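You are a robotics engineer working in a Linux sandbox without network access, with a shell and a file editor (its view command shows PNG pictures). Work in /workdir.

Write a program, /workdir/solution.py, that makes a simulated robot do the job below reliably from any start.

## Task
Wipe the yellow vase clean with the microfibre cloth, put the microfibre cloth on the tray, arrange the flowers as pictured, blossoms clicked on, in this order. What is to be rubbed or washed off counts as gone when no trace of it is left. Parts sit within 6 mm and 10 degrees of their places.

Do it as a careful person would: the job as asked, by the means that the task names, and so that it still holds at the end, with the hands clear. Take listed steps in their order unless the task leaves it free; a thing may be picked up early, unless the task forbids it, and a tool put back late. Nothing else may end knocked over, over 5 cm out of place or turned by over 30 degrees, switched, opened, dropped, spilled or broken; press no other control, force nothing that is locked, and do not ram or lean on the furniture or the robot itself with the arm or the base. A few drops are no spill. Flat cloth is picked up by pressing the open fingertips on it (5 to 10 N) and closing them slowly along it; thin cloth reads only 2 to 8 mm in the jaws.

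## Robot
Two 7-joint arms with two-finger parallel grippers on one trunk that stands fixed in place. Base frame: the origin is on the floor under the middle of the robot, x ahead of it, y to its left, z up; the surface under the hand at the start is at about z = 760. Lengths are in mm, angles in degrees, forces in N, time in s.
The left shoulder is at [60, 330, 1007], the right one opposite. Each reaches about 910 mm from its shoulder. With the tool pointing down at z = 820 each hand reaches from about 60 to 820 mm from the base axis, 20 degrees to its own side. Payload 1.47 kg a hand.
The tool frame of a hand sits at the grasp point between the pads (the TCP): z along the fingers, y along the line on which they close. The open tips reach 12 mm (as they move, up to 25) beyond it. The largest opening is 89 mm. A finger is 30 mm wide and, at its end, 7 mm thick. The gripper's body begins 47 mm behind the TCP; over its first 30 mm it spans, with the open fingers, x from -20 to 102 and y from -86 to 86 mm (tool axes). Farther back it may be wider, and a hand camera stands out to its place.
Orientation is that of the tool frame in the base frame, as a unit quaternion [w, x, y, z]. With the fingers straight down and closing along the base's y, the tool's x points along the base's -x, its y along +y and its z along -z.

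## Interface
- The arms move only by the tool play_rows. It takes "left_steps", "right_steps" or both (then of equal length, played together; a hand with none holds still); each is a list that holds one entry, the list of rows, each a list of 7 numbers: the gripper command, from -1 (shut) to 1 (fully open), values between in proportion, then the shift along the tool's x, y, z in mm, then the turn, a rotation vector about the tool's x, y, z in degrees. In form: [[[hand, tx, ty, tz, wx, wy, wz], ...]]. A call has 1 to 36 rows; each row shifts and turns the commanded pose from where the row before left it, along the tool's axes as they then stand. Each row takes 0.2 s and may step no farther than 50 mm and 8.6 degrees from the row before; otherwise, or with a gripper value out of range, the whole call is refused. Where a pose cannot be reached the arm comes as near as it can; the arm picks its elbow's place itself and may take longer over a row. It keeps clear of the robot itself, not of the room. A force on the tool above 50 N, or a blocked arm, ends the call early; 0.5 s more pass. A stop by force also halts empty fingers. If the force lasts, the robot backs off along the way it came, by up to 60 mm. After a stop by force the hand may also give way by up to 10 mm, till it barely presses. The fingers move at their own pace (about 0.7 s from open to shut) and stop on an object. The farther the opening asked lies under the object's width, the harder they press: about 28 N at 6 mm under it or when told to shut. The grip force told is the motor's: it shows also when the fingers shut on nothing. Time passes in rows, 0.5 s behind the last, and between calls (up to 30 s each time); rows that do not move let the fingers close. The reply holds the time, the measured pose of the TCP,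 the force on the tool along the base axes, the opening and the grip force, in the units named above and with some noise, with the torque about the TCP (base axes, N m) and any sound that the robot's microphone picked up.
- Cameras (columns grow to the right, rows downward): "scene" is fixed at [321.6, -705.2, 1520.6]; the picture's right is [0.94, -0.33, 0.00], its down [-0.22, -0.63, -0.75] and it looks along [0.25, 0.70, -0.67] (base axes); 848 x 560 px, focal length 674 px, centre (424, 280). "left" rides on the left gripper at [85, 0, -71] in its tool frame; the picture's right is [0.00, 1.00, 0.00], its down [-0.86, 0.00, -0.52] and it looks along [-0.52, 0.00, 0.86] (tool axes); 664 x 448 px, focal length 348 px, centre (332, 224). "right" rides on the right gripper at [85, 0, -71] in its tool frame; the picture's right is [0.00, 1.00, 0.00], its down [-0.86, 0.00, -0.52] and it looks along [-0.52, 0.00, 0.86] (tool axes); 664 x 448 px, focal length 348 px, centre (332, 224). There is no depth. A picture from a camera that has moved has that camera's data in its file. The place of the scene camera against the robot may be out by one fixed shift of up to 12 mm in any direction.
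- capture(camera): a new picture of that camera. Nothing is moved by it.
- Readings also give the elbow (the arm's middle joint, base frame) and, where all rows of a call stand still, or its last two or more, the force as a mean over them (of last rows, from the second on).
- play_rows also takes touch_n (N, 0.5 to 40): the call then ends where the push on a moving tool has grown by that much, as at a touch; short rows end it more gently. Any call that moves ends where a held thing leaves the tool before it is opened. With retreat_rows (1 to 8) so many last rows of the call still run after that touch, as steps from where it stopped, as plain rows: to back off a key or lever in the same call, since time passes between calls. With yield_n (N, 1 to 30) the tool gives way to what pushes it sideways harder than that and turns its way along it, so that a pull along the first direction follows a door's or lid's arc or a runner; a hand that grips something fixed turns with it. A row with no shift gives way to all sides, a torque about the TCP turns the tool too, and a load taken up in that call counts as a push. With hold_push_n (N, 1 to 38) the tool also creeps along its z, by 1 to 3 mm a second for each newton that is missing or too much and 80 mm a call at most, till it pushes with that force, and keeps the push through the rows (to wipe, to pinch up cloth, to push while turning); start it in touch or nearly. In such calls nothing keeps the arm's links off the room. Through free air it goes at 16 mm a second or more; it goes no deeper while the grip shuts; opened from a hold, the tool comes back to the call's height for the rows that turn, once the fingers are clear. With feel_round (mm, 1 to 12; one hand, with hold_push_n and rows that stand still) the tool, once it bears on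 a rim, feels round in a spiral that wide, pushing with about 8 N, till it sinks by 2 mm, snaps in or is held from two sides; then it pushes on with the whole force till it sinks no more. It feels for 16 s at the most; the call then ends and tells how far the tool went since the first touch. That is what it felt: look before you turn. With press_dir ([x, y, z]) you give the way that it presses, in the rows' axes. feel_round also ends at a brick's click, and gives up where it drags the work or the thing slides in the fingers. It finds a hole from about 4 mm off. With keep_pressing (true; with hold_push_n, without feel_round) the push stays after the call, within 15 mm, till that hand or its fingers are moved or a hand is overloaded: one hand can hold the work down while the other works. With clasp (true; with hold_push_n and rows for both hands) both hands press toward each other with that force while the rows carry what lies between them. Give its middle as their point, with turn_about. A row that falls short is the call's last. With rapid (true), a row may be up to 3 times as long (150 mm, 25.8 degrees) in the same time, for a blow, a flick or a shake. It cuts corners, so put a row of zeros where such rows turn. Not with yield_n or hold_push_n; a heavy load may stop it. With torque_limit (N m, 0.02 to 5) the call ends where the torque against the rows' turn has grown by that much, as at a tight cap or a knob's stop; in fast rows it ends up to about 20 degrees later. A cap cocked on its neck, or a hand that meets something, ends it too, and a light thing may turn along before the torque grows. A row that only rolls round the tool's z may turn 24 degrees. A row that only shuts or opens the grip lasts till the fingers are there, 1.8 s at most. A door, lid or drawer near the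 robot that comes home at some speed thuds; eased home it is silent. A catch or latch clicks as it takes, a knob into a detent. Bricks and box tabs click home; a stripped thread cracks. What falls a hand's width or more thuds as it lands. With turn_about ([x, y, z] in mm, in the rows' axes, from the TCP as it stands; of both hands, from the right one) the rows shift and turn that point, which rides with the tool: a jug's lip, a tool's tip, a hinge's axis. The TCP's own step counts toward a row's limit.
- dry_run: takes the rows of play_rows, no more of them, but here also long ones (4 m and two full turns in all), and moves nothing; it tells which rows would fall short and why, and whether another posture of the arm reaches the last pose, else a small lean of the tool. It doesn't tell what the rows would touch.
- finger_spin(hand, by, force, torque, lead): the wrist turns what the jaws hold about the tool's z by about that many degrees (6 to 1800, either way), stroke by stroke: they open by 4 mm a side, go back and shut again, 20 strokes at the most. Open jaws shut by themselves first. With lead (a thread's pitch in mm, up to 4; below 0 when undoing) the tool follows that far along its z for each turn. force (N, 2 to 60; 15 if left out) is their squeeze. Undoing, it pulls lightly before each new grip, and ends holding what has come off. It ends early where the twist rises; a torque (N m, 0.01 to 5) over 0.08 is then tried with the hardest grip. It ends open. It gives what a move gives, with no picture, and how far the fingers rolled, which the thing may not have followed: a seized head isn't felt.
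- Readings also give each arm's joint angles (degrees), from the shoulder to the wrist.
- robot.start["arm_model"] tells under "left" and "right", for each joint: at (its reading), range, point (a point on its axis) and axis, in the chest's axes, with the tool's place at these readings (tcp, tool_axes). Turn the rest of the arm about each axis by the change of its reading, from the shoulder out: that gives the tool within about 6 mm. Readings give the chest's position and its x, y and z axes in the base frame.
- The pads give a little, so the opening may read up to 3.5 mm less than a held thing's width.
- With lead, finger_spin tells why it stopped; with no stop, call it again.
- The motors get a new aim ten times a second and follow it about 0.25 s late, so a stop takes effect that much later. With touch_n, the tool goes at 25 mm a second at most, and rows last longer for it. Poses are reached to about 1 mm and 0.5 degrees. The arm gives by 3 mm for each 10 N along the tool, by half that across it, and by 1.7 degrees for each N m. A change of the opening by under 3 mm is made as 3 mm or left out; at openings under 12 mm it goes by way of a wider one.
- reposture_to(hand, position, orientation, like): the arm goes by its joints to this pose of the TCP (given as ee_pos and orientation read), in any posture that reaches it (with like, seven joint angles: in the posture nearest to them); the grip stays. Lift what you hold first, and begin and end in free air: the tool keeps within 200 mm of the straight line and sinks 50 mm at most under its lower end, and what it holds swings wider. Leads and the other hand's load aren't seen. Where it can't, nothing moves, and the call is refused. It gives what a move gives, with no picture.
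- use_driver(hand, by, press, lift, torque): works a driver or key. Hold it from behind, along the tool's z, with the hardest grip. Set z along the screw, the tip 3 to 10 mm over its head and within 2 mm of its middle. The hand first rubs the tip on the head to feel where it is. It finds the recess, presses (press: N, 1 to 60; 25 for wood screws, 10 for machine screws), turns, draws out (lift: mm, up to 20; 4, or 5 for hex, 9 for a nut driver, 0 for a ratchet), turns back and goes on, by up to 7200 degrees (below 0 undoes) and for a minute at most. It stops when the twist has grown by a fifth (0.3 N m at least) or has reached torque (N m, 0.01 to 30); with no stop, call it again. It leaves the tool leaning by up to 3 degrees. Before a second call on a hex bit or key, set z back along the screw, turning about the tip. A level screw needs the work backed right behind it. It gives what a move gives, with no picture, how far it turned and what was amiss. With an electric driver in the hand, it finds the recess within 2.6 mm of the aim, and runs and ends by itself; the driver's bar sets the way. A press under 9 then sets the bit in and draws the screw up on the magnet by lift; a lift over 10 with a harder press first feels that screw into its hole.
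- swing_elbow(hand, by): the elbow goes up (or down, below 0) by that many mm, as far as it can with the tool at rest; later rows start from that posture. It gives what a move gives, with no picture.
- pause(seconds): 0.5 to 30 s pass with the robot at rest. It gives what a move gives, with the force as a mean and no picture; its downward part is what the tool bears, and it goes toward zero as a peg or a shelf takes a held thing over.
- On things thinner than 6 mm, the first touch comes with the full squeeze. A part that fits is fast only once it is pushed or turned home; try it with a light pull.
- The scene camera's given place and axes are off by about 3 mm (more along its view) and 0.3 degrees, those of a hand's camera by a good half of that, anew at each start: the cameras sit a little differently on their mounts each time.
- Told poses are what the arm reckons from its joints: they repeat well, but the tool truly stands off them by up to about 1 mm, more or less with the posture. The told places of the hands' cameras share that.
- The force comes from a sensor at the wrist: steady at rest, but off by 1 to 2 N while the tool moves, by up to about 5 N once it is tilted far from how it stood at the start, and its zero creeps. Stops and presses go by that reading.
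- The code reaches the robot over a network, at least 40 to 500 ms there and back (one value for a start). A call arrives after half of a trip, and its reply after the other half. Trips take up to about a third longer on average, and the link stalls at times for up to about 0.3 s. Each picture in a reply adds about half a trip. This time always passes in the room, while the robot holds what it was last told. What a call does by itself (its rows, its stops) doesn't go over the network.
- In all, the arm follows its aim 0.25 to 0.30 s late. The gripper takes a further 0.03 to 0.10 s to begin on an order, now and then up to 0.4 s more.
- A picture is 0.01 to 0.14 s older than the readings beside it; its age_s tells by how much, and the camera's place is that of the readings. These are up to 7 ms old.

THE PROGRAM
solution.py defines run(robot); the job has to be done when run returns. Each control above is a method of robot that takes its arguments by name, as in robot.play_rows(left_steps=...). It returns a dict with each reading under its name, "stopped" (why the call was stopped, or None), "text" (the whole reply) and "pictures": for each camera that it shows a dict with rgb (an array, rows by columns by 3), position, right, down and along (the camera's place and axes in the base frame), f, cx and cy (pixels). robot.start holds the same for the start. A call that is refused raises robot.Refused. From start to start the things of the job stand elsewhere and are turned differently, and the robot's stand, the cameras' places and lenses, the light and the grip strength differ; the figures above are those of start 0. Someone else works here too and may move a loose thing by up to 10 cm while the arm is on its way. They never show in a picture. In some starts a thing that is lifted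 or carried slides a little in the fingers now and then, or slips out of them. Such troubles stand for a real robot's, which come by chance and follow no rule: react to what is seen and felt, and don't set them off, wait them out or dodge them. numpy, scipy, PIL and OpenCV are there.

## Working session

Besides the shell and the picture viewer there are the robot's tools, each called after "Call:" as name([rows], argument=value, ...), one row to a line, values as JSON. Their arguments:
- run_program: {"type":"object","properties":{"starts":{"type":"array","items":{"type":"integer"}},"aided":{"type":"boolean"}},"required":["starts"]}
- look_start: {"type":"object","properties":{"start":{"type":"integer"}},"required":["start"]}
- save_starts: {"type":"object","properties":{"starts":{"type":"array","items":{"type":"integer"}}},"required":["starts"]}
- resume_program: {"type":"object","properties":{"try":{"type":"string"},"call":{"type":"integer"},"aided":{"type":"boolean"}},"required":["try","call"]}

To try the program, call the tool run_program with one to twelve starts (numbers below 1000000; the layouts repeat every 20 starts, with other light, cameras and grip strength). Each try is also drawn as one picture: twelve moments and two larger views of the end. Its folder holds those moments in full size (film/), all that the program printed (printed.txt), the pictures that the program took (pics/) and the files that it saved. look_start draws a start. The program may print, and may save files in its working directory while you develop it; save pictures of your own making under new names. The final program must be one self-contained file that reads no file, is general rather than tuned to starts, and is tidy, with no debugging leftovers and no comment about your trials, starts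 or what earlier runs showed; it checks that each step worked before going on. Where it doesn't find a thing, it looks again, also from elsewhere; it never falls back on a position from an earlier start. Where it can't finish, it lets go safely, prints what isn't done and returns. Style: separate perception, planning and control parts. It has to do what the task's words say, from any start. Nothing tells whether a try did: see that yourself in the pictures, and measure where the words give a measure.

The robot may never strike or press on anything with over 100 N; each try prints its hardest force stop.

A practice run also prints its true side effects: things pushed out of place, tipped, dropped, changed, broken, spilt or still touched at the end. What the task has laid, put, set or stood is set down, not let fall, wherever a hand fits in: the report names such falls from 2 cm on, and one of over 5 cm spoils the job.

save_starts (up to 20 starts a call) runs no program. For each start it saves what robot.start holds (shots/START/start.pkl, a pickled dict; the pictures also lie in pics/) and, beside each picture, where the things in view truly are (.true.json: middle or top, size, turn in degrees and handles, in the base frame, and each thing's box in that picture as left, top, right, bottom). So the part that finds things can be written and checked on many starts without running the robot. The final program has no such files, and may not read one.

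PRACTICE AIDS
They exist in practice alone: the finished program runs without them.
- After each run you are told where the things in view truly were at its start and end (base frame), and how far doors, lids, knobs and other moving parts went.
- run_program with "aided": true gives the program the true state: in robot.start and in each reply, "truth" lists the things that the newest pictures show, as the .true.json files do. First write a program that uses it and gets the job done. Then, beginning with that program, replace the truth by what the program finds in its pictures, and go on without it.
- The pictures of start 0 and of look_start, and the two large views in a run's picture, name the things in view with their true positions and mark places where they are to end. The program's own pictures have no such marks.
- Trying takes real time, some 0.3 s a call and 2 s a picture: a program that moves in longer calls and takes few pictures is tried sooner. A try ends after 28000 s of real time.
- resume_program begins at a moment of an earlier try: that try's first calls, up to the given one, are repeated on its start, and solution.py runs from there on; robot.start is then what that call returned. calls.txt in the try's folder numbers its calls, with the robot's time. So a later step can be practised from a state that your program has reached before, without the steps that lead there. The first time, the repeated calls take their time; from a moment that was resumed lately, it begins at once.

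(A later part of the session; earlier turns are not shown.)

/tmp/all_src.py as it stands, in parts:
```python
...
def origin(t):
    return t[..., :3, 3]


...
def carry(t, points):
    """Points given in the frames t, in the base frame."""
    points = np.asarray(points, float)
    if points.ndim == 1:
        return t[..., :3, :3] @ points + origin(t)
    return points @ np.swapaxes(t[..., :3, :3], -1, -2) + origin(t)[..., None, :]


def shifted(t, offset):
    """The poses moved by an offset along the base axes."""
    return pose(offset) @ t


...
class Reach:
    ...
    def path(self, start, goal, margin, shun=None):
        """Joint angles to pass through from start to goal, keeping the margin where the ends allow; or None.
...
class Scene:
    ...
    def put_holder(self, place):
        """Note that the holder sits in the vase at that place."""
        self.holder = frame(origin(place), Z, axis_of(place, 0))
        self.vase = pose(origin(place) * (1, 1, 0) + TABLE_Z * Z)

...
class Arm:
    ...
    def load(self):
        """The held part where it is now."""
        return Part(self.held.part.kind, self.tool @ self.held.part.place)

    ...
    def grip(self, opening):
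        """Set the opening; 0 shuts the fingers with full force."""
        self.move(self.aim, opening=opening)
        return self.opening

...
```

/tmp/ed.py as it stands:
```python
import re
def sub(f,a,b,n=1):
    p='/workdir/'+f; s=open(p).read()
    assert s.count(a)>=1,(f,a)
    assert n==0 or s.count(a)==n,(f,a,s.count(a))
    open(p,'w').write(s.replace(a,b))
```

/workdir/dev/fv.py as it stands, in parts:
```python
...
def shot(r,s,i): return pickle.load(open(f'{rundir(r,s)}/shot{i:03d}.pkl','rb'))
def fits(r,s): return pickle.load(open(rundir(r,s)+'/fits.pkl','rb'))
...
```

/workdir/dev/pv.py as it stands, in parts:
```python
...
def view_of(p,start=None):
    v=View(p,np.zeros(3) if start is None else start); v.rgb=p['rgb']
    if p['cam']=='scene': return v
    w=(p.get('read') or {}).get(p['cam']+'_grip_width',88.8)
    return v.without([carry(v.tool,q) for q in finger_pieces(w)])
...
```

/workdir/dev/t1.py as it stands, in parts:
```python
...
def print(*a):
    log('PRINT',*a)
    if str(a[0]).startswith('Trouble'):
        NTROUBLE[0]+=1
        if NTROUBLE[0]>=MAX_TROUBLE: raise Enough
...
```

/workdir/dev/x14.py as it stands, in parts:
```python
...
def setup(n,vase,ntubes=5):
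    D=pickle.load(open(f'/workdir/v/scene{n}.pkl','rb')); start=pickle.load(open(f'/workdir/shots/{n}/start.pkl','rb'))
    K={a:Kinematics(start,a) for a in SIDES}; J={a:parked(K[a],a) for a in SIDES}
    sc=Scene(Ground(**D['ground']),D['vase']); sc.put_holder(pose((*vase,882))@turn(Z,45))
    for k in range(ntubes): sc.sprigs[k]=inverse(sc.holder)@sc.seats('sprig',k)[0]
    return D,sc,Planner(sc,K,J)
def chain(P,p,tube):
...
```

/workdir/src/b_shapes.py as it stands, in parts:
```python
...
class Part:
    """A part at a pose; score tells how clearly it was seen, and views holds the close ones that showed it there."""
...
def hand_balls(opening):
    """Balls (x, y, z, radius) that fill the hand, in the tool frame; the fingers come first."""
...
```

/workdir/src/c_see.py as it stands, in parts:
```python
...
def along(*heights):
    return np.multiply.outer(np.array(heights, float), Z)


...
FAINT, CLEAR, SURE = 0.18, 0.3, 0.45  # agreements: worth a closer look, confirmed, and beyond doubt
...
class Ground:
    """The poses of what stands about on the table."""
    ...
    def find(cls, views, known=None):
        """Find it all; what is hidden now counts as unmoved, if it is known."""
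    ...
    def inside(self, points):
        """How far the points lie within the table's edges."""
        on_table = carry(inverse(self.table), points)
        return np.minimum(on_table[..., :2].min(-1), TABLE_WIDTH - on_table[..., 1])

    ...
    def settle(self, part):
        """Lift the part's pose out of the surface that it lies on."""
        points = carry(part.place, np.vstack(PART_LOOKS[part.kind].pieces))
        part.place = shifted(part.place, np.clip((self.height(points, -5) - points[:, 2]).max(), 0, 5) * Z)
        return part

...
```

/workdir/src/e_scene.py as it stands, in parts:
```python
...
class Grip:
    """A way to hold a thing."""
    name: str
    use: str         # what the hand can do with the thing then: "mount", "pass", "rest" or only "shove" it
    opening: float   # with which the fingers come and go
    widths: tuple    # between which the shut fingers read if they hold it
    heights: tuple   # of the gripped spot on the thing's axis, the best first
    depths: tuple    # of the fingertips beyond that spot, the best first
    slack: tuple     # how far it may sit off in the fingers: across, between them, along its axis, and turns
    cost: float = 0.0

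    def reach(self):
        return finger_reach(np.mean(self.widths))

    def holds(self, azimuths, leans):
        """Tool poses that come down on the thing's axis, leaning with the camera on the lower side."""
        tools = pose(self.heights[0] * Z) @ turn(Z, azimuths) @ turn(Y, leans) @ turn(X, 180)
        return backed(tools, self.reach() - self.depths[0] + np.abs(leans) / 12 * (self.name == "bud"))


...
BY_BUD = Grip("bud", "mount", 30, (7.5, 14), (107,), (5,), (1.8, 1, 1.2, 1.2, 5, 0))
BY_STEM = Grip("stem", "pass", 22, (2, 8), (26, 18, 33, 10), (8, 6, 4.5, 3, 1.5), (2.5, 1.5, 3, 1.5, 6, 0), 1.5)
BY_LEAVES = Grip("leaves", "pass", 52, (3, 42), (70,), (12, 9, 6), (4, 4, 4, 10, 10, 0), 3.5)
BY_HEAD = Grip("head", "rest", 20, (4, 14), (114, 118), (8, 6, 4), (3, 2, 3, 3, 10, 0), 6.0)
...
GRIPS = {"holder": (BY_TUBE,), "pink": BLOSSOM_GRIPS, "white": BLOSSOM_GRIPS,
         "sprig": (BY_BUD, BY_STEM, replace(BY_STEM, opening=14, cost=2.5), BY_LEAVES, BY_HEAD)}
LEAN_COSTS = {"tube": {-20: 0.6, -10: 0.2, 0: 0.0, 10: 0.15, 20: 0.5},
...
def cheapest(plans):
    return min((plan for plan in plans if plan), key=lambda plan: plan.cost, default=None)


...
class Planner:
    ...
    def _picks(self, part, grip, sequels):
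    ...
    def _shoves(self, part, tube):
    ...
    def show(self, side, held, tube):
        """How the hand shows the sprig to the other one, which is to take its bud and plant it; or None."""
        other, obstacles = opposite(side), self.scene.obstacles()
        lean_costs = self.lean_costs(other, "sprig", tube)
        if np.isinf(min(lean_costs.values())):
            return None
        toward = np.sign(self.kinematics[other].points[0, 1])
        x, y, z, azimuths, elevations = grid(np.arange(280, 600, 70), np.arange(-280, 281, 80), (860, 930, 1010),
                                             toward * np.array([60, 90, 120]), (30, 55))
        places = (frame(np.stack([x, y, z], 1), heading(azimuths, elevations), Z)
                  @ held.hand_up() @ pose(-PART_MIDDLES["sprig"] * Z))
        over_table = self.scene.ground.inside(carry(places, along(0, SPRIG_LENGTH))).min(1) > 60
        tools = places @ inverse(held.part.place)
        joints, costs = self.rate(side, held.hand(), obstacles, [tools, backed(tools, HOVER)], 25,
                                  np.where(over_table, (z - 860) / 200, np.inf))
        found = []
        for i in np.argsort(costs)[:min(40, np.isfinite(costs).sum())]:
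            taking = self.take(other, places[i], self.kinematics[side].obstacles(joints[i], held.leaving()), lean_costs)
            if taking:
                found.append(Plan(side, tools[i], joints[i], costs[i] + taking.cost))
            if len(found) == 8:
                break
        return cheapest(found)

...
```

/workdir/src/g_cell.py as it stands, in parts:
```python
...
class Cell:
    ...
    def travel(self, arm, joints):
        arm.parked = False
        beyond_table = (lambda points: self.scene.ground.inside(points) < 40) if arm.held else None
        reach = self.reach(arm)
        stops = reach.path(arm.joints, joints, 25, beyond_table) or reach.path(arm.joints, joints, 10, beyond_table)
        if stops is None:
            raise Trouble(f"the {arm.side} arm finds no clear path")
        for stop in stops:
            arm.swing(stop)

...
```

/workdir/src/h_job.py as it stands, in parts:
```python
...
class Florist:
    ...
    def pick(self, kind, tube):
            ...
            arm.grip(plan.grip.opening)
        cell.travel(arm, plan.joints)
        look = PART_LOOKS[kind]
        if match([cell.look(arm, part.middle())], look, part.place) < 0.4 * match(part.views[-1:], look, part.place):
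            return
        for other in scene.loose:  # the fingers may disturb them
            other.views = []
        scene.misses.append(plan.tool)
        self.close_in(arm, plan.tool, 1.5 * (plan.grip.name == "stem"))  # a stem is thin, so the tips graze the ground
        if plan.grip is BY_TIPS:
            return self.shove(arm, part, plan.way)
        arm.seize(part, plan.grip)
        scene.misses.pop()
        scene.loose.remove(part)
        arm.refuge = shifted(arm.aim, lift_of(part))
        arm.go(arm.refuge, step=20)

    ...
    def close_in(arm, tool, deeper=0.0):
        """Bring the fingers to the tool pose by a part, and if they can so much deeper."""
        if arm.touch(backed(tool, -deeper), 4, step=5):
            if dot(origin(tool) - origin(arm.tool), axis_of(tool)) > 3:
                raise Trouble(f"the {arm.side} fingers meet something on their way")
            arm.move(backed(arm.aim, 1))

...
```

```bash
cd /workdir; sed -n 292,363p src/e_scene.py; awk '$1>480' runs/024_start110/log.txt | grep -v "#" | head -30 | cut -c1-200
```

```text
        """How the hand mounts what it holds."""
        kind, place = held.part.kind, held.part.place
        seats = self.scene.seats(kind, tube)
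        tools, way = seats @ inverse(place), axis_of(seats[0]) * RISES[kind]
        hand, obstacles = hand_balls(held.grip.opening), self.scene.obstacles()
        joint = carry(seats[0], SPRIG_SINKS * Z * (kind == "sprig"))
        sight = np.linspace(joint, carry(shifted(tools, way / 2), origin(CAMERA_IN_TOOL)), 12)[2:]
        others = [part for part in self.scene.flowers() if norm(carry(part.place, BUD_TOP * Z) - joint) > 10]
        costs = np.clip(1 - part_obstacles(others).distance(sight).min(0) / 8, 0, 2) / 2
        costs += self.tightness(hand, part_obstacles(self.scene.flowers()), tools)
        stages = [shifted(tools, way), backed(tools, 40), shifted(tools, way / 2), tools]
        return self.choose(side, hand, obstacles, stages, 2.0, costs)

    def lean_costs(self, side, kind, tube):
        """For each lean of a grasp from the top, what it costs to mount the part with that hand."""
        grip, costs = GRIPS[kind][0], {}
        for lean in LEAN_COSTS[grip.name]:
            plan = self.put(side, Held(Part(kind, inverse(grip.holds(45.0, lean))), grip), tube)
            costs[lean] = plan.cost if plan else np.inf
        return costs

    def fetch(self, parts, tube):
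        """How to take one of the parts for the tube, or else how to push one into the open."""
        return self.pick(parts, tube) or cheapest(plan for part in parts if part.score > CLEAR
                                                  for plan in self._shoves(part, tube))

    def pick(self, parts, tube):
        """Which of the parts to take for the tube, with which hand and how."""
        kind, best = parts[0].kind, None
        sequels = {side: self.lean_costs(side, kind, tube) for side in SIDES}
        for grip in GRIPS[kind]:
            if best is None or best.cost > grip.cost + 1:
                best = cheapest([best, *(plan for part in parts for plan in self._picks(part, grip, sequels))])
        return best

    def _picks(self, part, grip, sequels):
        others, fixed = [other for other in self.scene.loose if other is not part], self.scene.fixed()
        obstacles = fixed + part_obstacles([part]) + part_obstacles(others, shrink=3.0)
        hand, shut = hand_balls(grip.opening), hand_balls(np.mean(grip.widths))

        def risk(tools):
            """What it costs that the fingers come near things there, or have missed there before."""
            hard = fixed.near(part.middle(), 160)
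            clear = ((fingers_gap(obstacles.near(part.middle(), 160), hand, tools) > 1.2)
                     & (fingers_gap(hard, shut, tools) > 0.2))
            posts = fingers_gap(Obstacles(hard.rods, floor=0.0), hand, tools)
            costs = np.where(clear, np.clip(1.5 - posts / 4, 0, None), np.inf)
            for miss in self.scene.misses:
                alike = (axis_of(tools) @ axis_of(miss) > 0.94) & (np.abs(axis_of(tools, 1) @ axis_of(miss, 1)) > 0.9)
                costs += alike * np.clip(3 - norm(origin(tools) - origin(miss)) / 8, 0, None)
            return costs

        if grip.name in LEAN_COSTS:
            tools, leans, costs = axial_grasps(part, grip)
            costs += risk(tools)
        else:
            tools, costs = side_grasps(part, grip, risk)
        if grip.use == "mount":
            onward = {side: np.array([sequels[side][lean] for lean in leans]) for side in SIDES}
        else:
            onward = {side: min(sequels[opposite(side)].values()) if grip.use == "pass" else 1.0 for side in SIDES}
        balls = part.balls()
        buried = part_obstacles(others).clearance(balls[:, :3] + along(12, 24)[:, None], balls[:, 3]).min() < -4
        missed = sum(norm(origin(miss) - part.middle()) < 70 for miss in self.scene.misses)
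        costs = (costs + grip.cost + 1.5 * buried + missed + 4 * max(SURE - part.score, 0)
                 + self.tightness(hand, fixed + part_obstacles(others), tools))
        stages = [backed(tools, HOVER), shifted(tools, lift_of(part)), backed(tools, 20), tools]
        for side in SIDES:
            extra = np.minimum(onward[side], np.inf if grip is BY_BUD else DETOUR_COST)
            plan = self.choose(side, hand, obstacles, stages, 1.2, costs + extra)
            yield plan and replace(plan, grip=grip, part=part)

 489.1  1210   fit33 find_planted BUD_LOOK 4@105 0.69 d [-0.4, 1.1, -1.5] [-0.4, -3.6, -2.9] err [-0.4 -0.9 -3.5] tilt 22/23
 489.1  1210 PICK sprig 3
 489.1  1211   pick -> none
 489.1  1211 PRINT Trouble: no sprig is seen within reach.
 489.1  1211 SURVEY
 519.9  1252   fit34 near Pholder 8@113 0.32 d [0.6, 1.6, 2.1] [0.6, 1.6, 2.1] err [0.7 0.3 0.9] tilt 0/0
 519.9  1254   fit35 near Pholder 8@113 0.31 d [-0.0, -2.9, 1.0] [-0.0, -2.9, 1.0] err [ 1.6 -0.5 -0.2] tilt 0/0
 519.9  1271   survey -> sp 0.57 wh 0.60 wh 0.23 wh 0.20 pi 0.55 pi 0.51 pi 0.47 pi 0.36
 519.9  1271 PICK sprig 3
 519.9  1271   pick -> l stem14 c4.7 [562, 13, 800] t0 a83
 554.1  1307   relocate -> fit36 sprig 0.71 [558.  44. 775.] err [ 0.4 -0.6 -2.1] tilt 89/88
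 554.1  1308   pick -> none
 554.1  1308 PICK sprig 3
 554.1  1309   pick -> none
 554.1  1309 PRINT Trouble: no sprig is seen within reach.
 554.1  1309 SURVEY
 583.0  1360   fit37 near Pholder 8@123 0.45 d [1.0, 0.8, 0.0] [1.0, 0.8, 0.0] err [ 1.1 -0.4 -1.2] tilt 0/0
 583.0  1375   survey -> sp 0.58 wh 0.58 wh 0.18 pi 0.55 pi 0.53 pi 0.51 pi 0.38
 583.0  1375 PICK sprig 3
 583.0  1376   pick -> none
 583.0  1376 PRINT Trouble: no sprig is seen within reach.
 583.0  1376 SURVEY
 630.8  1449   fit38 near Pholder 8@131 0.32 d [-0.4, 0.3, 2.1] [-0.4, 0.3, 2.1] err [ 0.7 -0.2  0.9] tilt 0/0
 630.8  1450   fit39 near Pholder 8@131 0.33 d [1.1, 2.8, 2.1] [1.1, 2.8, 2.1] err [ 0.8 -0.3  0.9] tilt 0/0
 630.8  1473   survey -> sp 0.35 sp 0.35 wh 0.56 wh 0.27 pi 0.53 pi 0.51 pi 0.46 pi 0.37
 630.8  1473 PICK sprig 3
 630.8  1474   pick -> l stem22 c4.3 [564, 15, 817] t0 a109
 670.0  1520   relocate -> fit40 sprig 0.71 [558.  44. 775.] err [ 0.4 -0.9 -1.7] tilt 89/88
 670.0  1521   pick -> none
 670.0  1521 PICK sprig 3
```

```bash
cd /workdir; python dev/fv.py 024 110 36 150 1.6; cat dev/x14.py; grep -n "class Ground" -A62 src/c_see.py
```

```text
from fv import *
np.set_printoptions(suppress=True,precision=1,linewidth=200)
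def setup(n,vase,ntubes=5):
    D=pickle.load(open(f'/workdir/v/scene{n}.pkl','rb')); start=pickle.load(open(f'/workdir/shots/{n}/start.pkl','rb'))
    K={a:Kinematics(start,a) for a in SIDES}; J={a:parked(K[a],a) for a in SIDES}
    sc=Scene(Ground(**D['ground']),D['vase']); sc.put_holder(pose((*vase,882))@turn(Z,45))
    for k in range(ntubes): sc.sprigs[k]=inverse(sc.holder)@sc.seats('sprig',k)[0]
    return D,sc,Planner(sc,K,J)
def chain(P,p,tube):
    out=[]
    for _ in range(4):
        t=time.time(); pl=P.fetch([p],tube)
        if pl is None: out.append('NONE %.0fs'%(time.time()-t)); break
        out.append('%s %s c%.1f t%.0f %s %.0fs'%(pl.side[0],pl.grip.name,pl.cost,angle_between(axis_of(pl.tool),-Z),'' if pl.way is None else 'az%.0f'%azimuth_of(pl.way),time.time()-t))
        if pl.way is None: break
        p.place=shifted(p.place,0.85*pl.way)
    return ' | '.join(out)
if __name__=='__main__':
    D,sc,P=setup(13,(478,86)); del sc.sprigs[2]
    p=Part('sprig',fits('023','1013')[37]['after']); sc.loose=[Part(k,q) for k,q in D['parts'] if k in('pink','white')]+[p]
    print(chain(P,p,2))
    D,sc,P=setup(10,origin(pickle.load(open('/workdir/v/scene10.pkl','rb'))['vase'])[:2]); del sc.sprigs[3]
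    p=Part('sprig',fits('023','1010')[33]['after']); sc.loose=[Part(k,q) for k,q in D['parts'] if k in('pink','white')]+[p]
    print(chain(P,p,3))
    D,sc,P=setup(15,(385,-35)); sc.blossoms={0,1,2}
    for r in (63,85):
      for az in range(0,360,45):
        p=Part('pink',pose(np.array((385,-35,760))+r*heading(az))@tipped(float(az*7%360))); sc.loose=[p]
        if sc.fixed().clearance(p.balls()[:,:3]+3*Z,p.balls()[:,3])<-1: print(r,az,'blocked'); continue
        print(r,az,chain(P,p,4),flush=True)
423:class Ground:
424-    """The poses of what stands about on the table."""
425-    table: np.ndarray
426-    stand: np.ndarray
427-    tray: np.ndarray
428-    leaflet: np.ndarray
429-    bottle: np.ndarray
430-
431-    @classmethod
432-    def find(cls, views, known=None):
433-        """Find it all; what is hidden now counts as unmoved, if it is known."""
434-        places = {"table": known.table if known else find_table(views)}
435-        for name, finder, least in (("stand", find_stand, 0.25), ("tray", find_tray, 0.25),
436-                                    ("leaflet", find_leaflet, 0.2), ("bottle", find_bottle, 0.08)):
437-            place, score = finder(views)
438-            if score < least and not known:
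439-                raise Trouble(f"the {name} is not seen")
440-            places[name] = place if score >= least else getattr(known, name)
441-        return cls(**places)
442-
443-    def inside(self, points):
444-        """How far the points lie within the table's edges."""
445-        on_table = carry(inverse(self.table), points)
446-        return np.minimum(on_table[..., :2].min(-1), TABLE_WIDTH - on_table[..., 1])
447-
448-    def height(self, points, margin=0.0):
449-        """The height of the surface under the points, with the stand and the tray grown by a margin."""
450-        heights = np.full(np.shape(points)[:-1], TABLE_Z)
451-        for place, size in ((self.tray, TRAY_SIZE), (self.stand, STAND_SIZE)):
452-            inside = (np.abs(carry(inverse(place), points))[..., :2] < size[:2] / 2 + margin).all(-1)
453-            heights = np.where(inside, TABLE_Z + size[2], heights)
454-        return heights
455-
456-    def settle(self, part):
457-        """Lift the part's pose out of the surface that it lies on."""
458-        points = carry(part.place, np.vstack(PART_LOOKS[part.kind].pieces))
459-        part.place = shifted(part.place, np.clip((self.height(points, -5) - points[:, 2]).max(), 0, 5) * Z)
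460-        return part
461-
462-    def open_spots(self, step, around, radius, margin):
463-        """Points on the surfaces where a loose thing may lie; near an edge on both levels."""
464-        points = spots(step, around, radius)
465-        by_leaflet = carry(inverse(self.leaflet), points)
466-        points = points[(self.inside(points) > margin) & (points[:, 0] < FARTHEST)
467-                        & ((by_leaflet[:, 0] < LEAFLET_FACE[0, 0] - margin)
468-                           | (np.abs(by_leaflet[:, 1]) > LEAFLET_FACE[1, 1] + margin))]
469-        levels = [points * (1, 1, 0) + np.outer(self.height(points, edge), Z) for edge in (-20, 20)]
470-        return np.unique(np.vstack(levels), axis=0)
471-
472-
473-def holder_finder(views, kind, points):
474-    """A search for the holder, upright or leaning, with its underside near one of the points."""
475-    places = pose(coloured(views, "green", points + 25 * Z, 0.0) - 25 * Z)
476-    rough = replace(PART_LOOKS[kind], cues=[])
477-    leans = np.vstack([[np.eye(4)], turn(heading(np.arange(0, 360, 45)), 12)])
478-    variants = (pose(25 * Z) @ leans[:, None] @ turn(Z, np.arange(0, 90, 10)) @ pose(-25 * Z)).reshape(-1, 4, 4)
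479-
480-    def best(views):
481-        starts = search(views, [Cue("holder", ring(32, 25), ring(46, 20))], places, 2, 30, 0.0)
482-        place, _ = best_fit(views, rough, starts, (5, 5, 6, 12, 12, 0), pivot=25, widths=(5, 4, 3, 3, 2, 2))
483-        if place is None:
484-            return None, 0.0
485-        starts = search(views, HOLDER_LOOK.cues, place @ variants, 4, 6, points=origin(HOLDER_MOUTHS))
```

View /workdir/v/m.png

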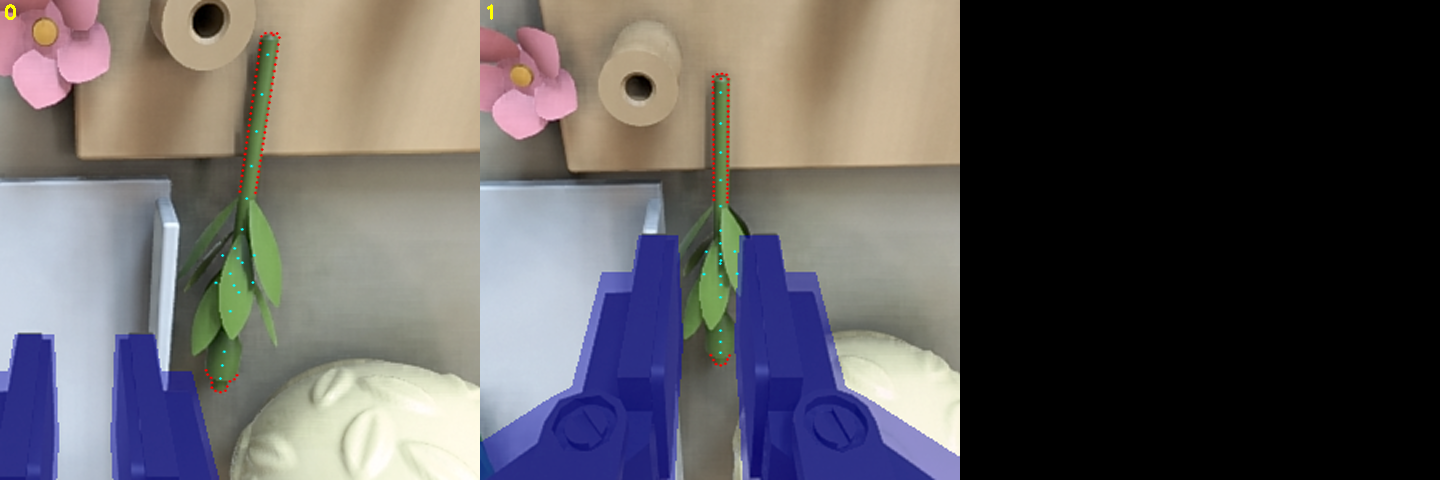

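```bash
cd /workdir; cat > dev/x22.py <<'E'
from x14 import *
import os
r,s='024','110'; F=fits(r,s)
if not os.path.exists('/workdir/v/g110.pkl'):
    V=[view_of(shot(r,s,i)) for i in range(106,114)]
    pickle.dump(vars(Ground.find(V)),open('/workdir/v/g110.pkl','wb'))
D,sc,P=setup(10,origin(F[34]['after'])[:2]); sc.ground=Ground(**pickle.load(open('/workdir/v/g110.pkl','rb'))); sc.put_holder(F[34]['after']); del sc.sprigs[3]
for i in (36,40):
  for dz in (0,-0.5,1):
    p=sc.ground.settle(Part('sprig',shifted(F[i]['after'],dz*Z))); sc.loose=[Part(k,q) for k,q in D['parts'] if k in('pink','white')]+[p]
    print(carry(p.place,along(0,26,111)).tolist().__repr__()[:0],carry(p.place,along(0,26,111))[:,2],chain(P,p,3))
E
cd dev; python x22.py
```

```text
 [774.2 774.6 775.5] NONE 1s
 [774.2 774.6 775.5] NONE 1s
 [775.2 775.6 776.5] l stem c3.7 t0  1s
 [774.2 774.7 776.3] NONE 1s
 [774.2 774.7 776.3] NONE 1s
 [775.2 775.7 777.3] l stem c3.8 t0  1s
```

```bash
cd /workdir; sed -n 135,245p src/d_plan.py; sed -n 60,140p src/f_arm.py; grep -n -B14 -A3 "slipped" runs/024_start505/log.txt | cut -c1-220
```

```text
    def clearance(self, centres, radii):
        """The least gap around each set of balls."""
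        return (self.distance(centres) - radii).min(-1)


@dataclass
class Reach:
    """What one arm can do among the obstacles, with the hand as it is (balls in the tool frame)."""
    kinematics: Kinematics
    hand: np.ndarray
    obstacles: Obstacles

    def hand_gap(self, tools):
        return self.obstacles.clearance(carry(tools, self.hand[:, :3]), self.hand[:, 3])

    def gap(self, joints):
        return self.obstacles.clearance(*self.kinematics.balls(joints, self.hand))

    def rate(self, stages, least_gap, joints=None):
        """Judge candidates that pass through the stacks of tool poses in turn.

        Returns the joint angles at the first stage and the worst strain on the way,
        which is infinite where a candidate does not work.
        """
        first, strain = np.zeros((len(stages[0]), 7)), np.full(len(stages[0]), np.inf)
        alive = np.arange(len(strain))
        for stage in reversed(stages):
            if len(alive):
                alive = alive[self.hand_gap(stage[alive]) >= least_gap]
        if not len(alive):
            return first, strain
        if joints is None:
            joints, good = self.kinematics.solve(stages[0][alive])
        else:
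            joints, good = self.kinematics.follow(np.tile(joints, (len(alive), 1)), stages[0][alive], 8)
        first[alive], worst = joints, self.kinematics.strain(joints)
        for stage in stages[1:]:
            before = joints
            joints, reached = self.kinematics.follow(joints, stage[alive])
            good &= reached & (np.abs(joints - before).max(1) < 35)
            worst = np.maximum(worst, self.kinematics.strain(joints))
        if good.any():
            good[good] = np.minimum(self.gap(joints[good]), self.gap(first[alive[good]])) >= least_gap - 0.2
        strain[alive[good]] = worst[good]
        return first, strain

    def _waypoints(self, start, goal):
        """Postures above and around the two ends, and high ones between them."""
        nodes = []
        for joints in (start, goal):
            tool = self.kinematics.forward(joints)[0][0]
            inward = unit((self.kinematics.points[0] - origin(tool)) * (1, 1, 0))
            up, back, side = grid((0, 60, 130, 220, 320), (-80, 0, 80, 170), (-120, 0, 120))
            offsets = up[:, None] * Z + back[:, None] * inward + side[:, None] * np.cross(Z, inward)
            tools = np.vstack([shifted(tool, offsets), backed(tool, np.array([40.0, 90.0, 150.0]))])
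            found, good = self.kinematics.follow(np.tile(joints, (len(tools), 1)), tools, 8)
            nodes += list(found[good])
        for joints in np.linspace(start, goal, 4):
            nodes += [(joints[0], shoulder, 0, elbow, 0, wrist, joints[6])
                      for shoulder, elbow, wrist in ((-30, 120, 90), (-15, 95, 100), (0, 70, 95), (-15, 110, 55))]
        return np.array(nodes)

    def path(self, start, goal, margin, shun=None):
        """Joint angles to pass through from start to goal, keeping the margin where the ends allow; or None.

        shun tells of points whether the hand had better not stop there.
        """
        ends, weights = np.array([start, goal]), np.array([1, 1, 1, 0.8, 0.5, 0.5, 0.3])
        end_tools, end_gaps = self.kinematics.forward(ends)[0], self.gap(ends)

        def snag(a, b):
            """The posture between the two that lacks the most room, or None."""
            way = np.linspace(a, b, int(np.abs(a - b) @ weights / 2.5) + 3)
            for joints in (way[::5], way):
                away = norm(origin(self.kinematics.forward(joints)[0])[:, None] - origin(end_tools))
                need = np.minimum(margin, (end_gaps - 3 + np.maximum(0.15, 0.15 - end_gaps / 40) * away).min(1))
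                lack = need - self.gap(joints)
                if lack.max() > 0:
                    return joints[lack.argmax()]
            return None

        if snag(start, goal) is None:
            return [goal]
        nodes = self._waypoints(start, goal)
        nodes = np.vstack([ends, nodes[self.gap(nodes) >= margin]])
        spans = (nodes - nodes[:, None]) * weights
        lengths, checked = norm(spans) + 15, np.zeros(spans.shape[:2], bool)
        if shun:
            lengths += 150 * shun(origin(self.kinematics.forward(nodes)[0]))
        for _ in range(500):
            distance, before = csgraph.dijkstra(lengths, indices=0, return_predecessors=True)
            if not np.isfinite(distance[1]):
                break
            route = [1]
            while route[0]:
                route.insert(0, before[route[0]])
            for a, b in zip(route, route[1:]):
                blocked = None if checked[a, b] else snag(nodes[a], nodes[b])
                checked[a, b] = True
                if blocked is not None:  # steps that pass near the snag become dearer too
                    to_snag = ((blocked - nodes) * weights)[:, None]
                    share = np.clip(dot(to_snag, spans) / (dot(spans, spans) + 1e-9), 0, 1)
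                    lengths[(norm(to_snag - share[..., None] * spans) < 10) & ~checked] += 30
                    lengths[a, b] = 0
                    break
            else:
                return list(nodes[route[1:]])
        return None


            rows += [[self.command, *origin(inverse(a) @ b), *turn_between(a, b)] for a, b in zip(way, way[1:])]
            self.aim = goal
        return self.play(rows, **options)

    def error(self, goal):
        return norm(origin(goal) - origin(self.tool)) + 2 * norm(turn_between(self.tool, goal))

    def head_for(self, *goals, **options):
        """Move through free air, as near to the last goal as the arm gets."""
        if not self.move(*goals, **options):
            raise Trouble(f"the {self.side} hand was stopped: {self.stopped}")
        if self.error(goals[-1]) > 3.5:
            self.aim = self.tool

    def go(self, *goals, **options):
        """Move through free air and make sure of arriving."""
        self.head_for(*goals, **options)
        if self.error(goals[-1]) > 3.5:
            self.head_for(goals[-1], step=15)
        if self.error(goals[-1]) > 6:
            raise Trouble(f"the {self.side} hand does not arrive")

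    def touch(self, goal, force, step=4.0):
        """Creep toward the goal; tells whether the hand met something on the way."""
        start = self.aim
        if self.move(goal, step=step, touch_n=force):
            return False
        way = unit(origin(goal) - origin(start))
        self.aim = pose(origin(start) + way * dot(way, origin(self.tool) - origin(start)), goal[:3, :3])
        return True

    def grip(self, opening):
        """Set the opening; 0 shuts the fingers with full force."""
        self.move(self.aim, opening=opening)
        return self.opening

    def seize(self, part, grip):
        """Shut the fingers on the part and make sure that they hold something of its width."""
        if not grip.widths[0] <= self.grip(0) <= grip.widths[1]:
            width = self.opening
            self.grip(grip.opening)
            raise Trouble(f"the {self.side} hand shut to {width:.1f} mm on the {NAMES[part.kind]}'s {grip.name}")
        self.held = Held(Part(part.kind, inverse(self.tool) @ part.place), grip)

    def release(self):
        """Open the fingers; gives the part where it was let go."""
        part, opening, self.held = self.load(), self.held.grip.opening, None
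        self.grip(opening)
        return part

    def press(self, force, direction, rows=3):
        """Push with that force in a direction of the base frame."""
        self.play([[self.command, 0, 0, 0, 0, 0, 0]] * rows, hold_push_n=force,
                  press_dir=(unit(direction) @ self.tool[:3, :3]).tolist())
        self.aim = self.tool

    def swing(self, goal, splits=3):
        """Go to the joint angles along the straight line in joint space."""
        way = origin(self.kinematics.forward(np.linspace(self.joints, goal, 9))[0])
        bulge = norm(way - np.linspace(way[0], way[-1], 9)).max()
        sag = min(way[0, 2], way[-1, 2]) - way[:, 2].min()
        tool = self.kinematics.forward(goal)[0][0]
        if splits == 0 or (bulge < 120 and sag < 25):
            x, y, z, w = Rotation.from_matrix(tool[:3, :3]).as_quat().tolist()
            try:
                reply = self.robot.reposture_to(hand=self.side, position=origin(tool).tolist(),
                                                orientation=[w, x, y, z], like=goal.tolist())
            except self.robot.Refused:
                if splits == 0:
                    return self.go(tool)
            else:
                self.aim = self.refuge = tool
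                self._read(reply)
                if self.stopped or self.error(tool) > 15:
                    self.aim = self.refuge = self.tool
                    raise Trouble(f"the {self.side} arm was stopped: {self.stopped}")
                return None
        self.swing((self.joints + goal) / 2, splits - 1)
        return self.swing(goal, splits - 1)


438- 537.6  1243    #317 shot 98 right
439- 539.6  1245    #318 play r [434.8, -139.5, 857.9] F [0.0, -0.4, 0.4] w 22.1 q [22, 0, 5, 137, 0, 43, 60]   
440- 539.6  1247    #319 shot 99 right
441- 539.6  1247   relocate -> fit30 sprig 0.73 [ 461. -156.  777.] err [-1.5 -0.4 -0.1] tilt 87/87
442- 539.6  1247   pick -> r stem22 c3.1 [434, -138, 798] t0 a87
443- 542.1  1249    #320 repo r [434.1, -138.6, 858.4] F [0.0, -0.7, 0.2] w 22.1 q [22, 0, 5, 137, 0, 44, 60]   
444- 542.1  1250    #321 shot 100 right
445- 546.2  1254    #322 play r [433.6, -138.0, 797.8] F [-0.2, -1.0, 0.5] w 22.1 q [22, 8, 5, 139, -1, 33, 62] {'touch_n': 4}  
446- 546.2  1254   touch -> False 1.07 
447- 547.7  1256    #323 play r [433.7, -137.9, 798.0] F [-0.1, -1.1, 0.5] w 4.8 q [22, 8, 5, 139, -1, 33, 62]   
448- 547.7  1256   seize -> right stem 4.8
449- 549.4  1258    #324 play r [433.4, -138.3, 857.9] F [0.0, -0.9, 0.0] w 4.8 q [22, 0, 6, 137, 0, 44, 60]   
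450- 549.4  1259 HAND_OVER r  c1.0 [350, 241, 863] t27 
451- 553.3  1266    #325 repo r [360.0, 157.7, 988.3] F [0.0, -1.3, 0.4] w 0.0 q [46, 4, 10, 116, 20, 38, -42]  thud stopped (right hand): the held thing left the tool; the commanded pose is now the measured
452: 553.3  1266 PRINT Trouble: the sprig has slipped out of the right hand.
453- 555.0  1268    #326 play r [349.6, 170.8, 995.8] F [0.2, -0.8, 0.1] w 13.9 q [46, 5, 11, 115, 22, 39, -48]  thud 
454- 555.0  1268 SURVEY
455- 557.2  1271    #327 repo r [504.6, -330.2, 1087.2] F [0.2, -1.0, 0.4] w 13.9 q [-9, -16, 4, 117, 11, 68, -24]   
```

```bash
cd /workdir; ls -d runs/*/ | wc -l; for f in $(grep -l "slipped" runs/*/log.txt); do echo "== $f"; grep -B2 "PRINT.*slipped" $f | cut -c1-150; done; python - <<'E'
import pickle,numpy as np
np.set_printoptions(suppress=True,precision=0)
for n in range(20):
    D=pickle.load(open(f'/workdir/v/scene{n}.pkl','rb')); T=D['ground']['table']
    print(n,T[:2,3],'yaw %.0f'%np.degrees(np.arctan2(T[1,0],T[0,0])),'vase',D['vase'][:2,3],'edge at y=0: %.0f'%(T[0,3]-T[1,3]*T[0,1]/T[1,1]))
E
```

```text
80
== runs/018_start125/log.txt
 372.0   812    #238 play r [253.4, 141.9, 804.7] F [0.1, -0.6, 0.0] w 4.7 q [67, 18, 1, 126, -2, 29, 10]   
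 374.1   816    #239 play r [253.7, 142.4, 785.0] F [0.1, -0.4, 0.2] w 0.0 q [67, 20, 1, 126, -3, 26, 10] {'touch_n': 2.5} thud stopped in row 7 (righ
 374.1   816 PRINT Trouble: the sprig has slipped out of the right hand.
== runs/018_start131/log.txt
 716.9  1649   seize -> right sides 10.8
 718.1  1652    #613 play r [585.7, -54.7, 867.8] F [-0.1, -1.1, -0.8] w 6.9 q [29, 29, -2, 94, 1, 57, 132]   
 718.1  1652 PRINT Trouble: the pink blossom has slipped out of the right hand.
== runs/019_start108/log.txt
 112.1   325   seize -> right bud 11.7
 113.5   329    #73 play r [480.0, -331.7, 855.2] F [0.1, 0.2, -0.3] w 0.0 q [-26, 34, 9, 99, 29, 95, -149]   stopped in row 3 (right hand): the held 
 113.5   329 PRINT Trouble: the sprig has slipped out of the right hand.
== runs/021_start136/log.txt
 226.2   440    #167 play r [436.2, -354.1, 854.5] F [-0.3, 0.3, -0.2] w 11.2 q [-41, 17, 9, 130, 49, 79, -127]   
 227.7   443    #168 repo r [436.4, -354.1, 854.3] F [-0.4, 0.3, -0.2] w 0.0 q [-41, 17, 9, 130, 49, 79, -127]   stopped (right hand): the held thing 
 227.7   443 PRINT Trouble: the sprig has slipped out of the right hand.
== runs/021_start161/log.txt
  75.0   139   seize -> right tube 13.3
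  76.8   143    #35 play r [456.1, -237.5, 892.2] F [0.0, -0.3, -0.2] w 0.0 q [10, -11, 0, 144, 15, 40, 54]   stopped in row 3 (right hand): the held 
  76.8   143 PRINT Trouble: the holder has slipped out of the right hand.
== runs/022_start1003/log.txt
 743.7  2118   seize -> right stem 4.9
 745.0  2120    #480 play r [640.8, -109.2, 851.1] F [0.0, -0.8, -0.5] w 0.0 q [20, 36, 2, 86, -1, 58, 24]   stopped in row 3 (right hand): the held t
 745.0  2120 PRINT Trouble: the sprig has slipped out of the right hand.
== runs/022_start1007/log.txt
 382.5  1804    #197 play r [412.6, -389.3, 851.3] F [-0.8, 0.4, -0.1] w 11.1 q [-41, 24, 7, 118, 35, 90, -130]   
 384.2  1808    #198 repo r [507.2, -290.4, 907.9] F [-0.8, 0.4, 0.3] w 0.0 q [-32, 24, 14, 109, 44, 88, -115]   stopped (right hand): the held thing 
 384.2  1808 PRINT Trouble: the sprig has slipped out of the right hand.
--
 940.5  2973    #REFUSED reposture_to it found no way there; nothing moved
 944.0  2978    #577 repo r [483.0, -265.6, 848.8] F [-0.5, -0.1, 0.1] w 0.0 q [2, -5, 6, 151, 21, 18, 89]   stopped (right hand): the held thing left
 944.0  2978 PRINT Trouble: the white blossom has slipped out of the right hand.
== runs/023_start1000/log.txt
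 708.4  2147   seize -> left stem 4.8
 710.0  2150    #383 play l [513.5, -81.5, 858.8] F [0.7, -0.4, -0.1] w 0.0 q [43, 34, -1, 89, 0, 58, -97]   stopped in row 3 (left hand): the held th
 710.0  2150 PRINT Trouble: the sprig has slipped out of the left hand.
== runs/024_start112/log.txt
 399.0  1111    #309 repo l [170.5, 579.7, 1150.5] F [-0.2, -0.4, 0.0] w 22.0 q [-66, -36, 0, 119, 0, 98, 0]   
 400.6  1114    #310 repo r [455.6, 146.7, 959.4] F [0.5, 1.4, 1.7] w 0.0 q [51, 13, 0, 133, 3, -21, -68]  thud stopped (right hand): the held thing l
 400.6  1114 PRINT Trouble: the sprig has slipped out of the right hand.
== runs/024_start505/log.txt
 549.4  1259 HAND_OVER r  c1.0 [350, 241, 863] t27 
 553.3  1266    #325 repo r [360.0, 157.7, 988.3] F [0.0, -1.3, 0.4] w 0.0 q [46, 4, 10, 116, 20, 38, -42]  thud stopped (right hand): the held thing 
 553.3  1266 PRINT Trouble: the sprig has slipped out of the right hand.
0 [ 334. -506.] yaw 0 vase [542.  92.] edge at y=0: 334
1 [ 335. -454.] yaw 0 vase [540. 152.] edge at y=0: 335
2 [ 235. -406.] yaw 0 vase [431. 210.] edge at y=0: 235
3 [ 285. -608.] yaw 0 vase [467.   7.] edge at y=0: 285
4 [ 181. -601.] yaw 0 vase [365.  12.] edge at y=0: 181
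5 [ 285. -406.] yaw 0 vase [484. 222.] edge at y=0: 285
6 [ 288. -552.] yaw 0 vase [496.  46.] edge at y=0: 288
7 [ 238. -500.] yaw 0 vase [429. 120.] edge at y=0: 238Traceback (most recent call last):
  File "<stdin>", line 4, in <module>
FileNotFoundError: [Errno 2] No such file or directory: '/workdir/v/scene8.pkl'
```

```bash
cd /workdir; python - <<'E'
exec(open('/tmp/ed.py').read())
sub('src/c_see.py','''    def height(self, points, margin=0.0):''','''    def peril(self, points):
        """How near a thing that falls from the points would come to bouncing off the table, from 0 to 2."""
        return np.clip(1 - (self.inside(points) - (points[..., 2] - TABLE_Z) / 2) / 80, 0, 2)

    def height(self, points, margin=0.0):''')
sub('src/g_cell.py','''        beyond_table = (lambda points: self.scene.ground.inside(points) < 40) if arm.held else None
        reach = self.reach(arm)
        stops = reach.path(arm.joints, joints, 25, beyond_table) or reach.path(arm.joints, joints, 10, beyond_table)
''','''        reach, peril = self.reach(arm), self.scene.ground.peril if arm.held else None
        stops = reach.path(arm.joints, joints, 25, peril) or reach.path(arm.joints, joints, 10, peril)
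''')
sub('src/d_plan.py','''shun tells of points whether the hand had better not stop there.''','''shun tells of points how much the hand had better not stop there.''')
sub('src/d_plan.py','''lengths += 150 * shun(''','''lengths += 100 * shun(''')
sub('src/e_scene.py','''        over_table = self.scene.ground.inside(carry(places, along(0, SPRIG_LENGTH))).min(1) > 60
''','''        peril = self.scene.ground.peril(carry(places, along(0, SPRIG_LENGTH))).max(1)
''')
sub('src/e_scene.py','''np.where(over_table, (z - 860) / 200, np.inf))''','''np.where(peril < 1.5, 2 * peril + (z - 860) / 200, np.inf))''')
sub('src/e_scene.py','''    cost: float = 0.0

    def reach(self):''','''    cost: float = 0.0
    graze: float = 0.0  # how much deeper the fingertips go, unless they meet the ground

    def reach(self):''')
sub('src/e_scene.py','''(2.5, 1.5, 3, 1.5, 6, 0), 1.5)
''','''(2.5, 1.5, 3, 1.5, 6, 0), 1.5, 1.5)
STEM_GRIPS = (BY_STEM, replace(BY_STEM, opening=14, cost=2.5),
              replace(BY_STEM, opening=16, depths=(0.3,), cost=3.5, graze=5.0))
''')
sub('src/e_scene.py','''(BY_BUD, BY_STEM, replace(BY_STEM, opening=14, cost=2.5), BY_LEAVES, BY_HEAD)''','''(BY_BUD, *STEM_GRIPS, BY_LEAVES, BY_HEAD)''')
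sub('src/h_job.py','''        self.close_in(arm, plan.tool, 1.5 * (plan.grip.name == "stem"))  # a stem is thin, so the tips graze the ground
''','''        self.close_in(arm, plan.tool, plan.grip.graze)
''')
sub('src/e_scene.py','''        """How to take one of the parts for the tube, or else how to push one into the open."""
        return self.pick(parts, tube) or cheapest(plan for part in parts if part.score > CLEAR
                                                  for plan in self._shoves(part, tube))

    def pick(self, parts, tube):
        """Which of the parts to take for the tube, with which hand and how."""
''','''        """How to take one of the parts for the tube; or to push one into the open; or to feel the way to one."""
        plain = [part for part in parts if part.score > CLEAR]
        return (self.pick(parts, tube) or cheapest(plan for part in plain for plan in self._shoves(part, tube))
                or self.pick(parts, tube, 2.5))

    def pick(self, parts, tube, brush=0.0):
        """Which of the parts to take for the tube, with which hand and how; it may brush things by so much."""
''')
sub('src/e_scene.py','''for plan in self._picks(part, grip, sequels))])''','''for plan in self._picks(part, grip, sequels, brush))])''')
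sub('src/e_scene.py','''    def _picks(self, part, grip, sequels):''','''    def _picks(self, part, grip, sequels, brush):''')
sub('src/e_scene.py','''        hand, shut = hand_balls(grip.opening), hand_balls(np.mean(grip.widths))
''','''        hand, shut = (hand_balls(opening) - (0, 0, 0, brush) for opening in (grip.opening, np.mean(grip.widths)))
''')
E
cd dev; python x22.py; cd ..; for s in 517 515 112; do echo == $s; grep -E "PRINT|SEEK|NUDGE|SHOVE|END" runs/024_start$s/log.txt | cut -c1-160; done
```

```text
 [774.2 774.6 775.5] l stem c4.3 t0  1s
 [774.2 774.6 775.5] l stem c4.3 t0  1s
 [775.2 775.6 776.5] l stem c3.7 t0  0s
 [774.2 774.7 776.3] l stem c4.3 t0  1s
 [774.2 774.7 776.3] l stem c4.3 t0  1s
 [775.2 775.7 777.3] l stem c3.8 t0  1s
== 517
 115.0   347 SHOVE left sprig [-20.0, 34.6, 0.0]
 161.5   465 SHOVE left sprig [20.0, 34.6, 0.0]
 652.6  1606 PRINT Trouble: the white blossom is not made out in the hand.
 675.8  1651 SHOVE right white [-34.6, -20.0, 0.0]
 752.8  1807 PRINT Trouble: the right hand shut to 0.0 mm on the white blossom's petals.
 841.5  1994 SHOVE left pink [-34.6, 20.0, 0.0]
 865.9  2044 SHOVE left pink [-40.0, 0.0, 0.0]
1198.4  2754 PRINT Done.
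1198.4  2754 END
== 515
  87.5   271 PRINT Trouble: the holder catches on the vase's rim.
 102.3   335 PRINT Trouble: the holder catches on the vase's rim.
 115.8   382 PRINT Trouble: the holder catches on the vase's rim.
 129.9   435 PRINT Trouble: the holder catches on the vase's rim.
 183.2   587 SHOVE right sprig [-0.0, -40.0, 0.0]
 211.6   664 SHOVE right sprig [-0.0, -40.0, 0.0]
 461.6  1265 PRINT Trouble: the sprig does not find its seat.
 657.2  1682 SHOVE right pink [34.6, -20.0, 0.0]
 733.6  1867 SHOVE right pink [34.6, 20.0, 0.0]
 753.4  1904 PRINT Trouble: the right hand shut to 0.0 mm on the pink blossom's petals.
1033.5  2496 PRINT Done.
1033.5  2496 END
== 112
 400.6  1114 PRINT Trouble: the sprig has slipped out of the right hand.
 524.8  1368 PRINT Trouble: no sprig is seen within reach.
 980.6  2330 PRINT Done.
 980.6  2330 END
```

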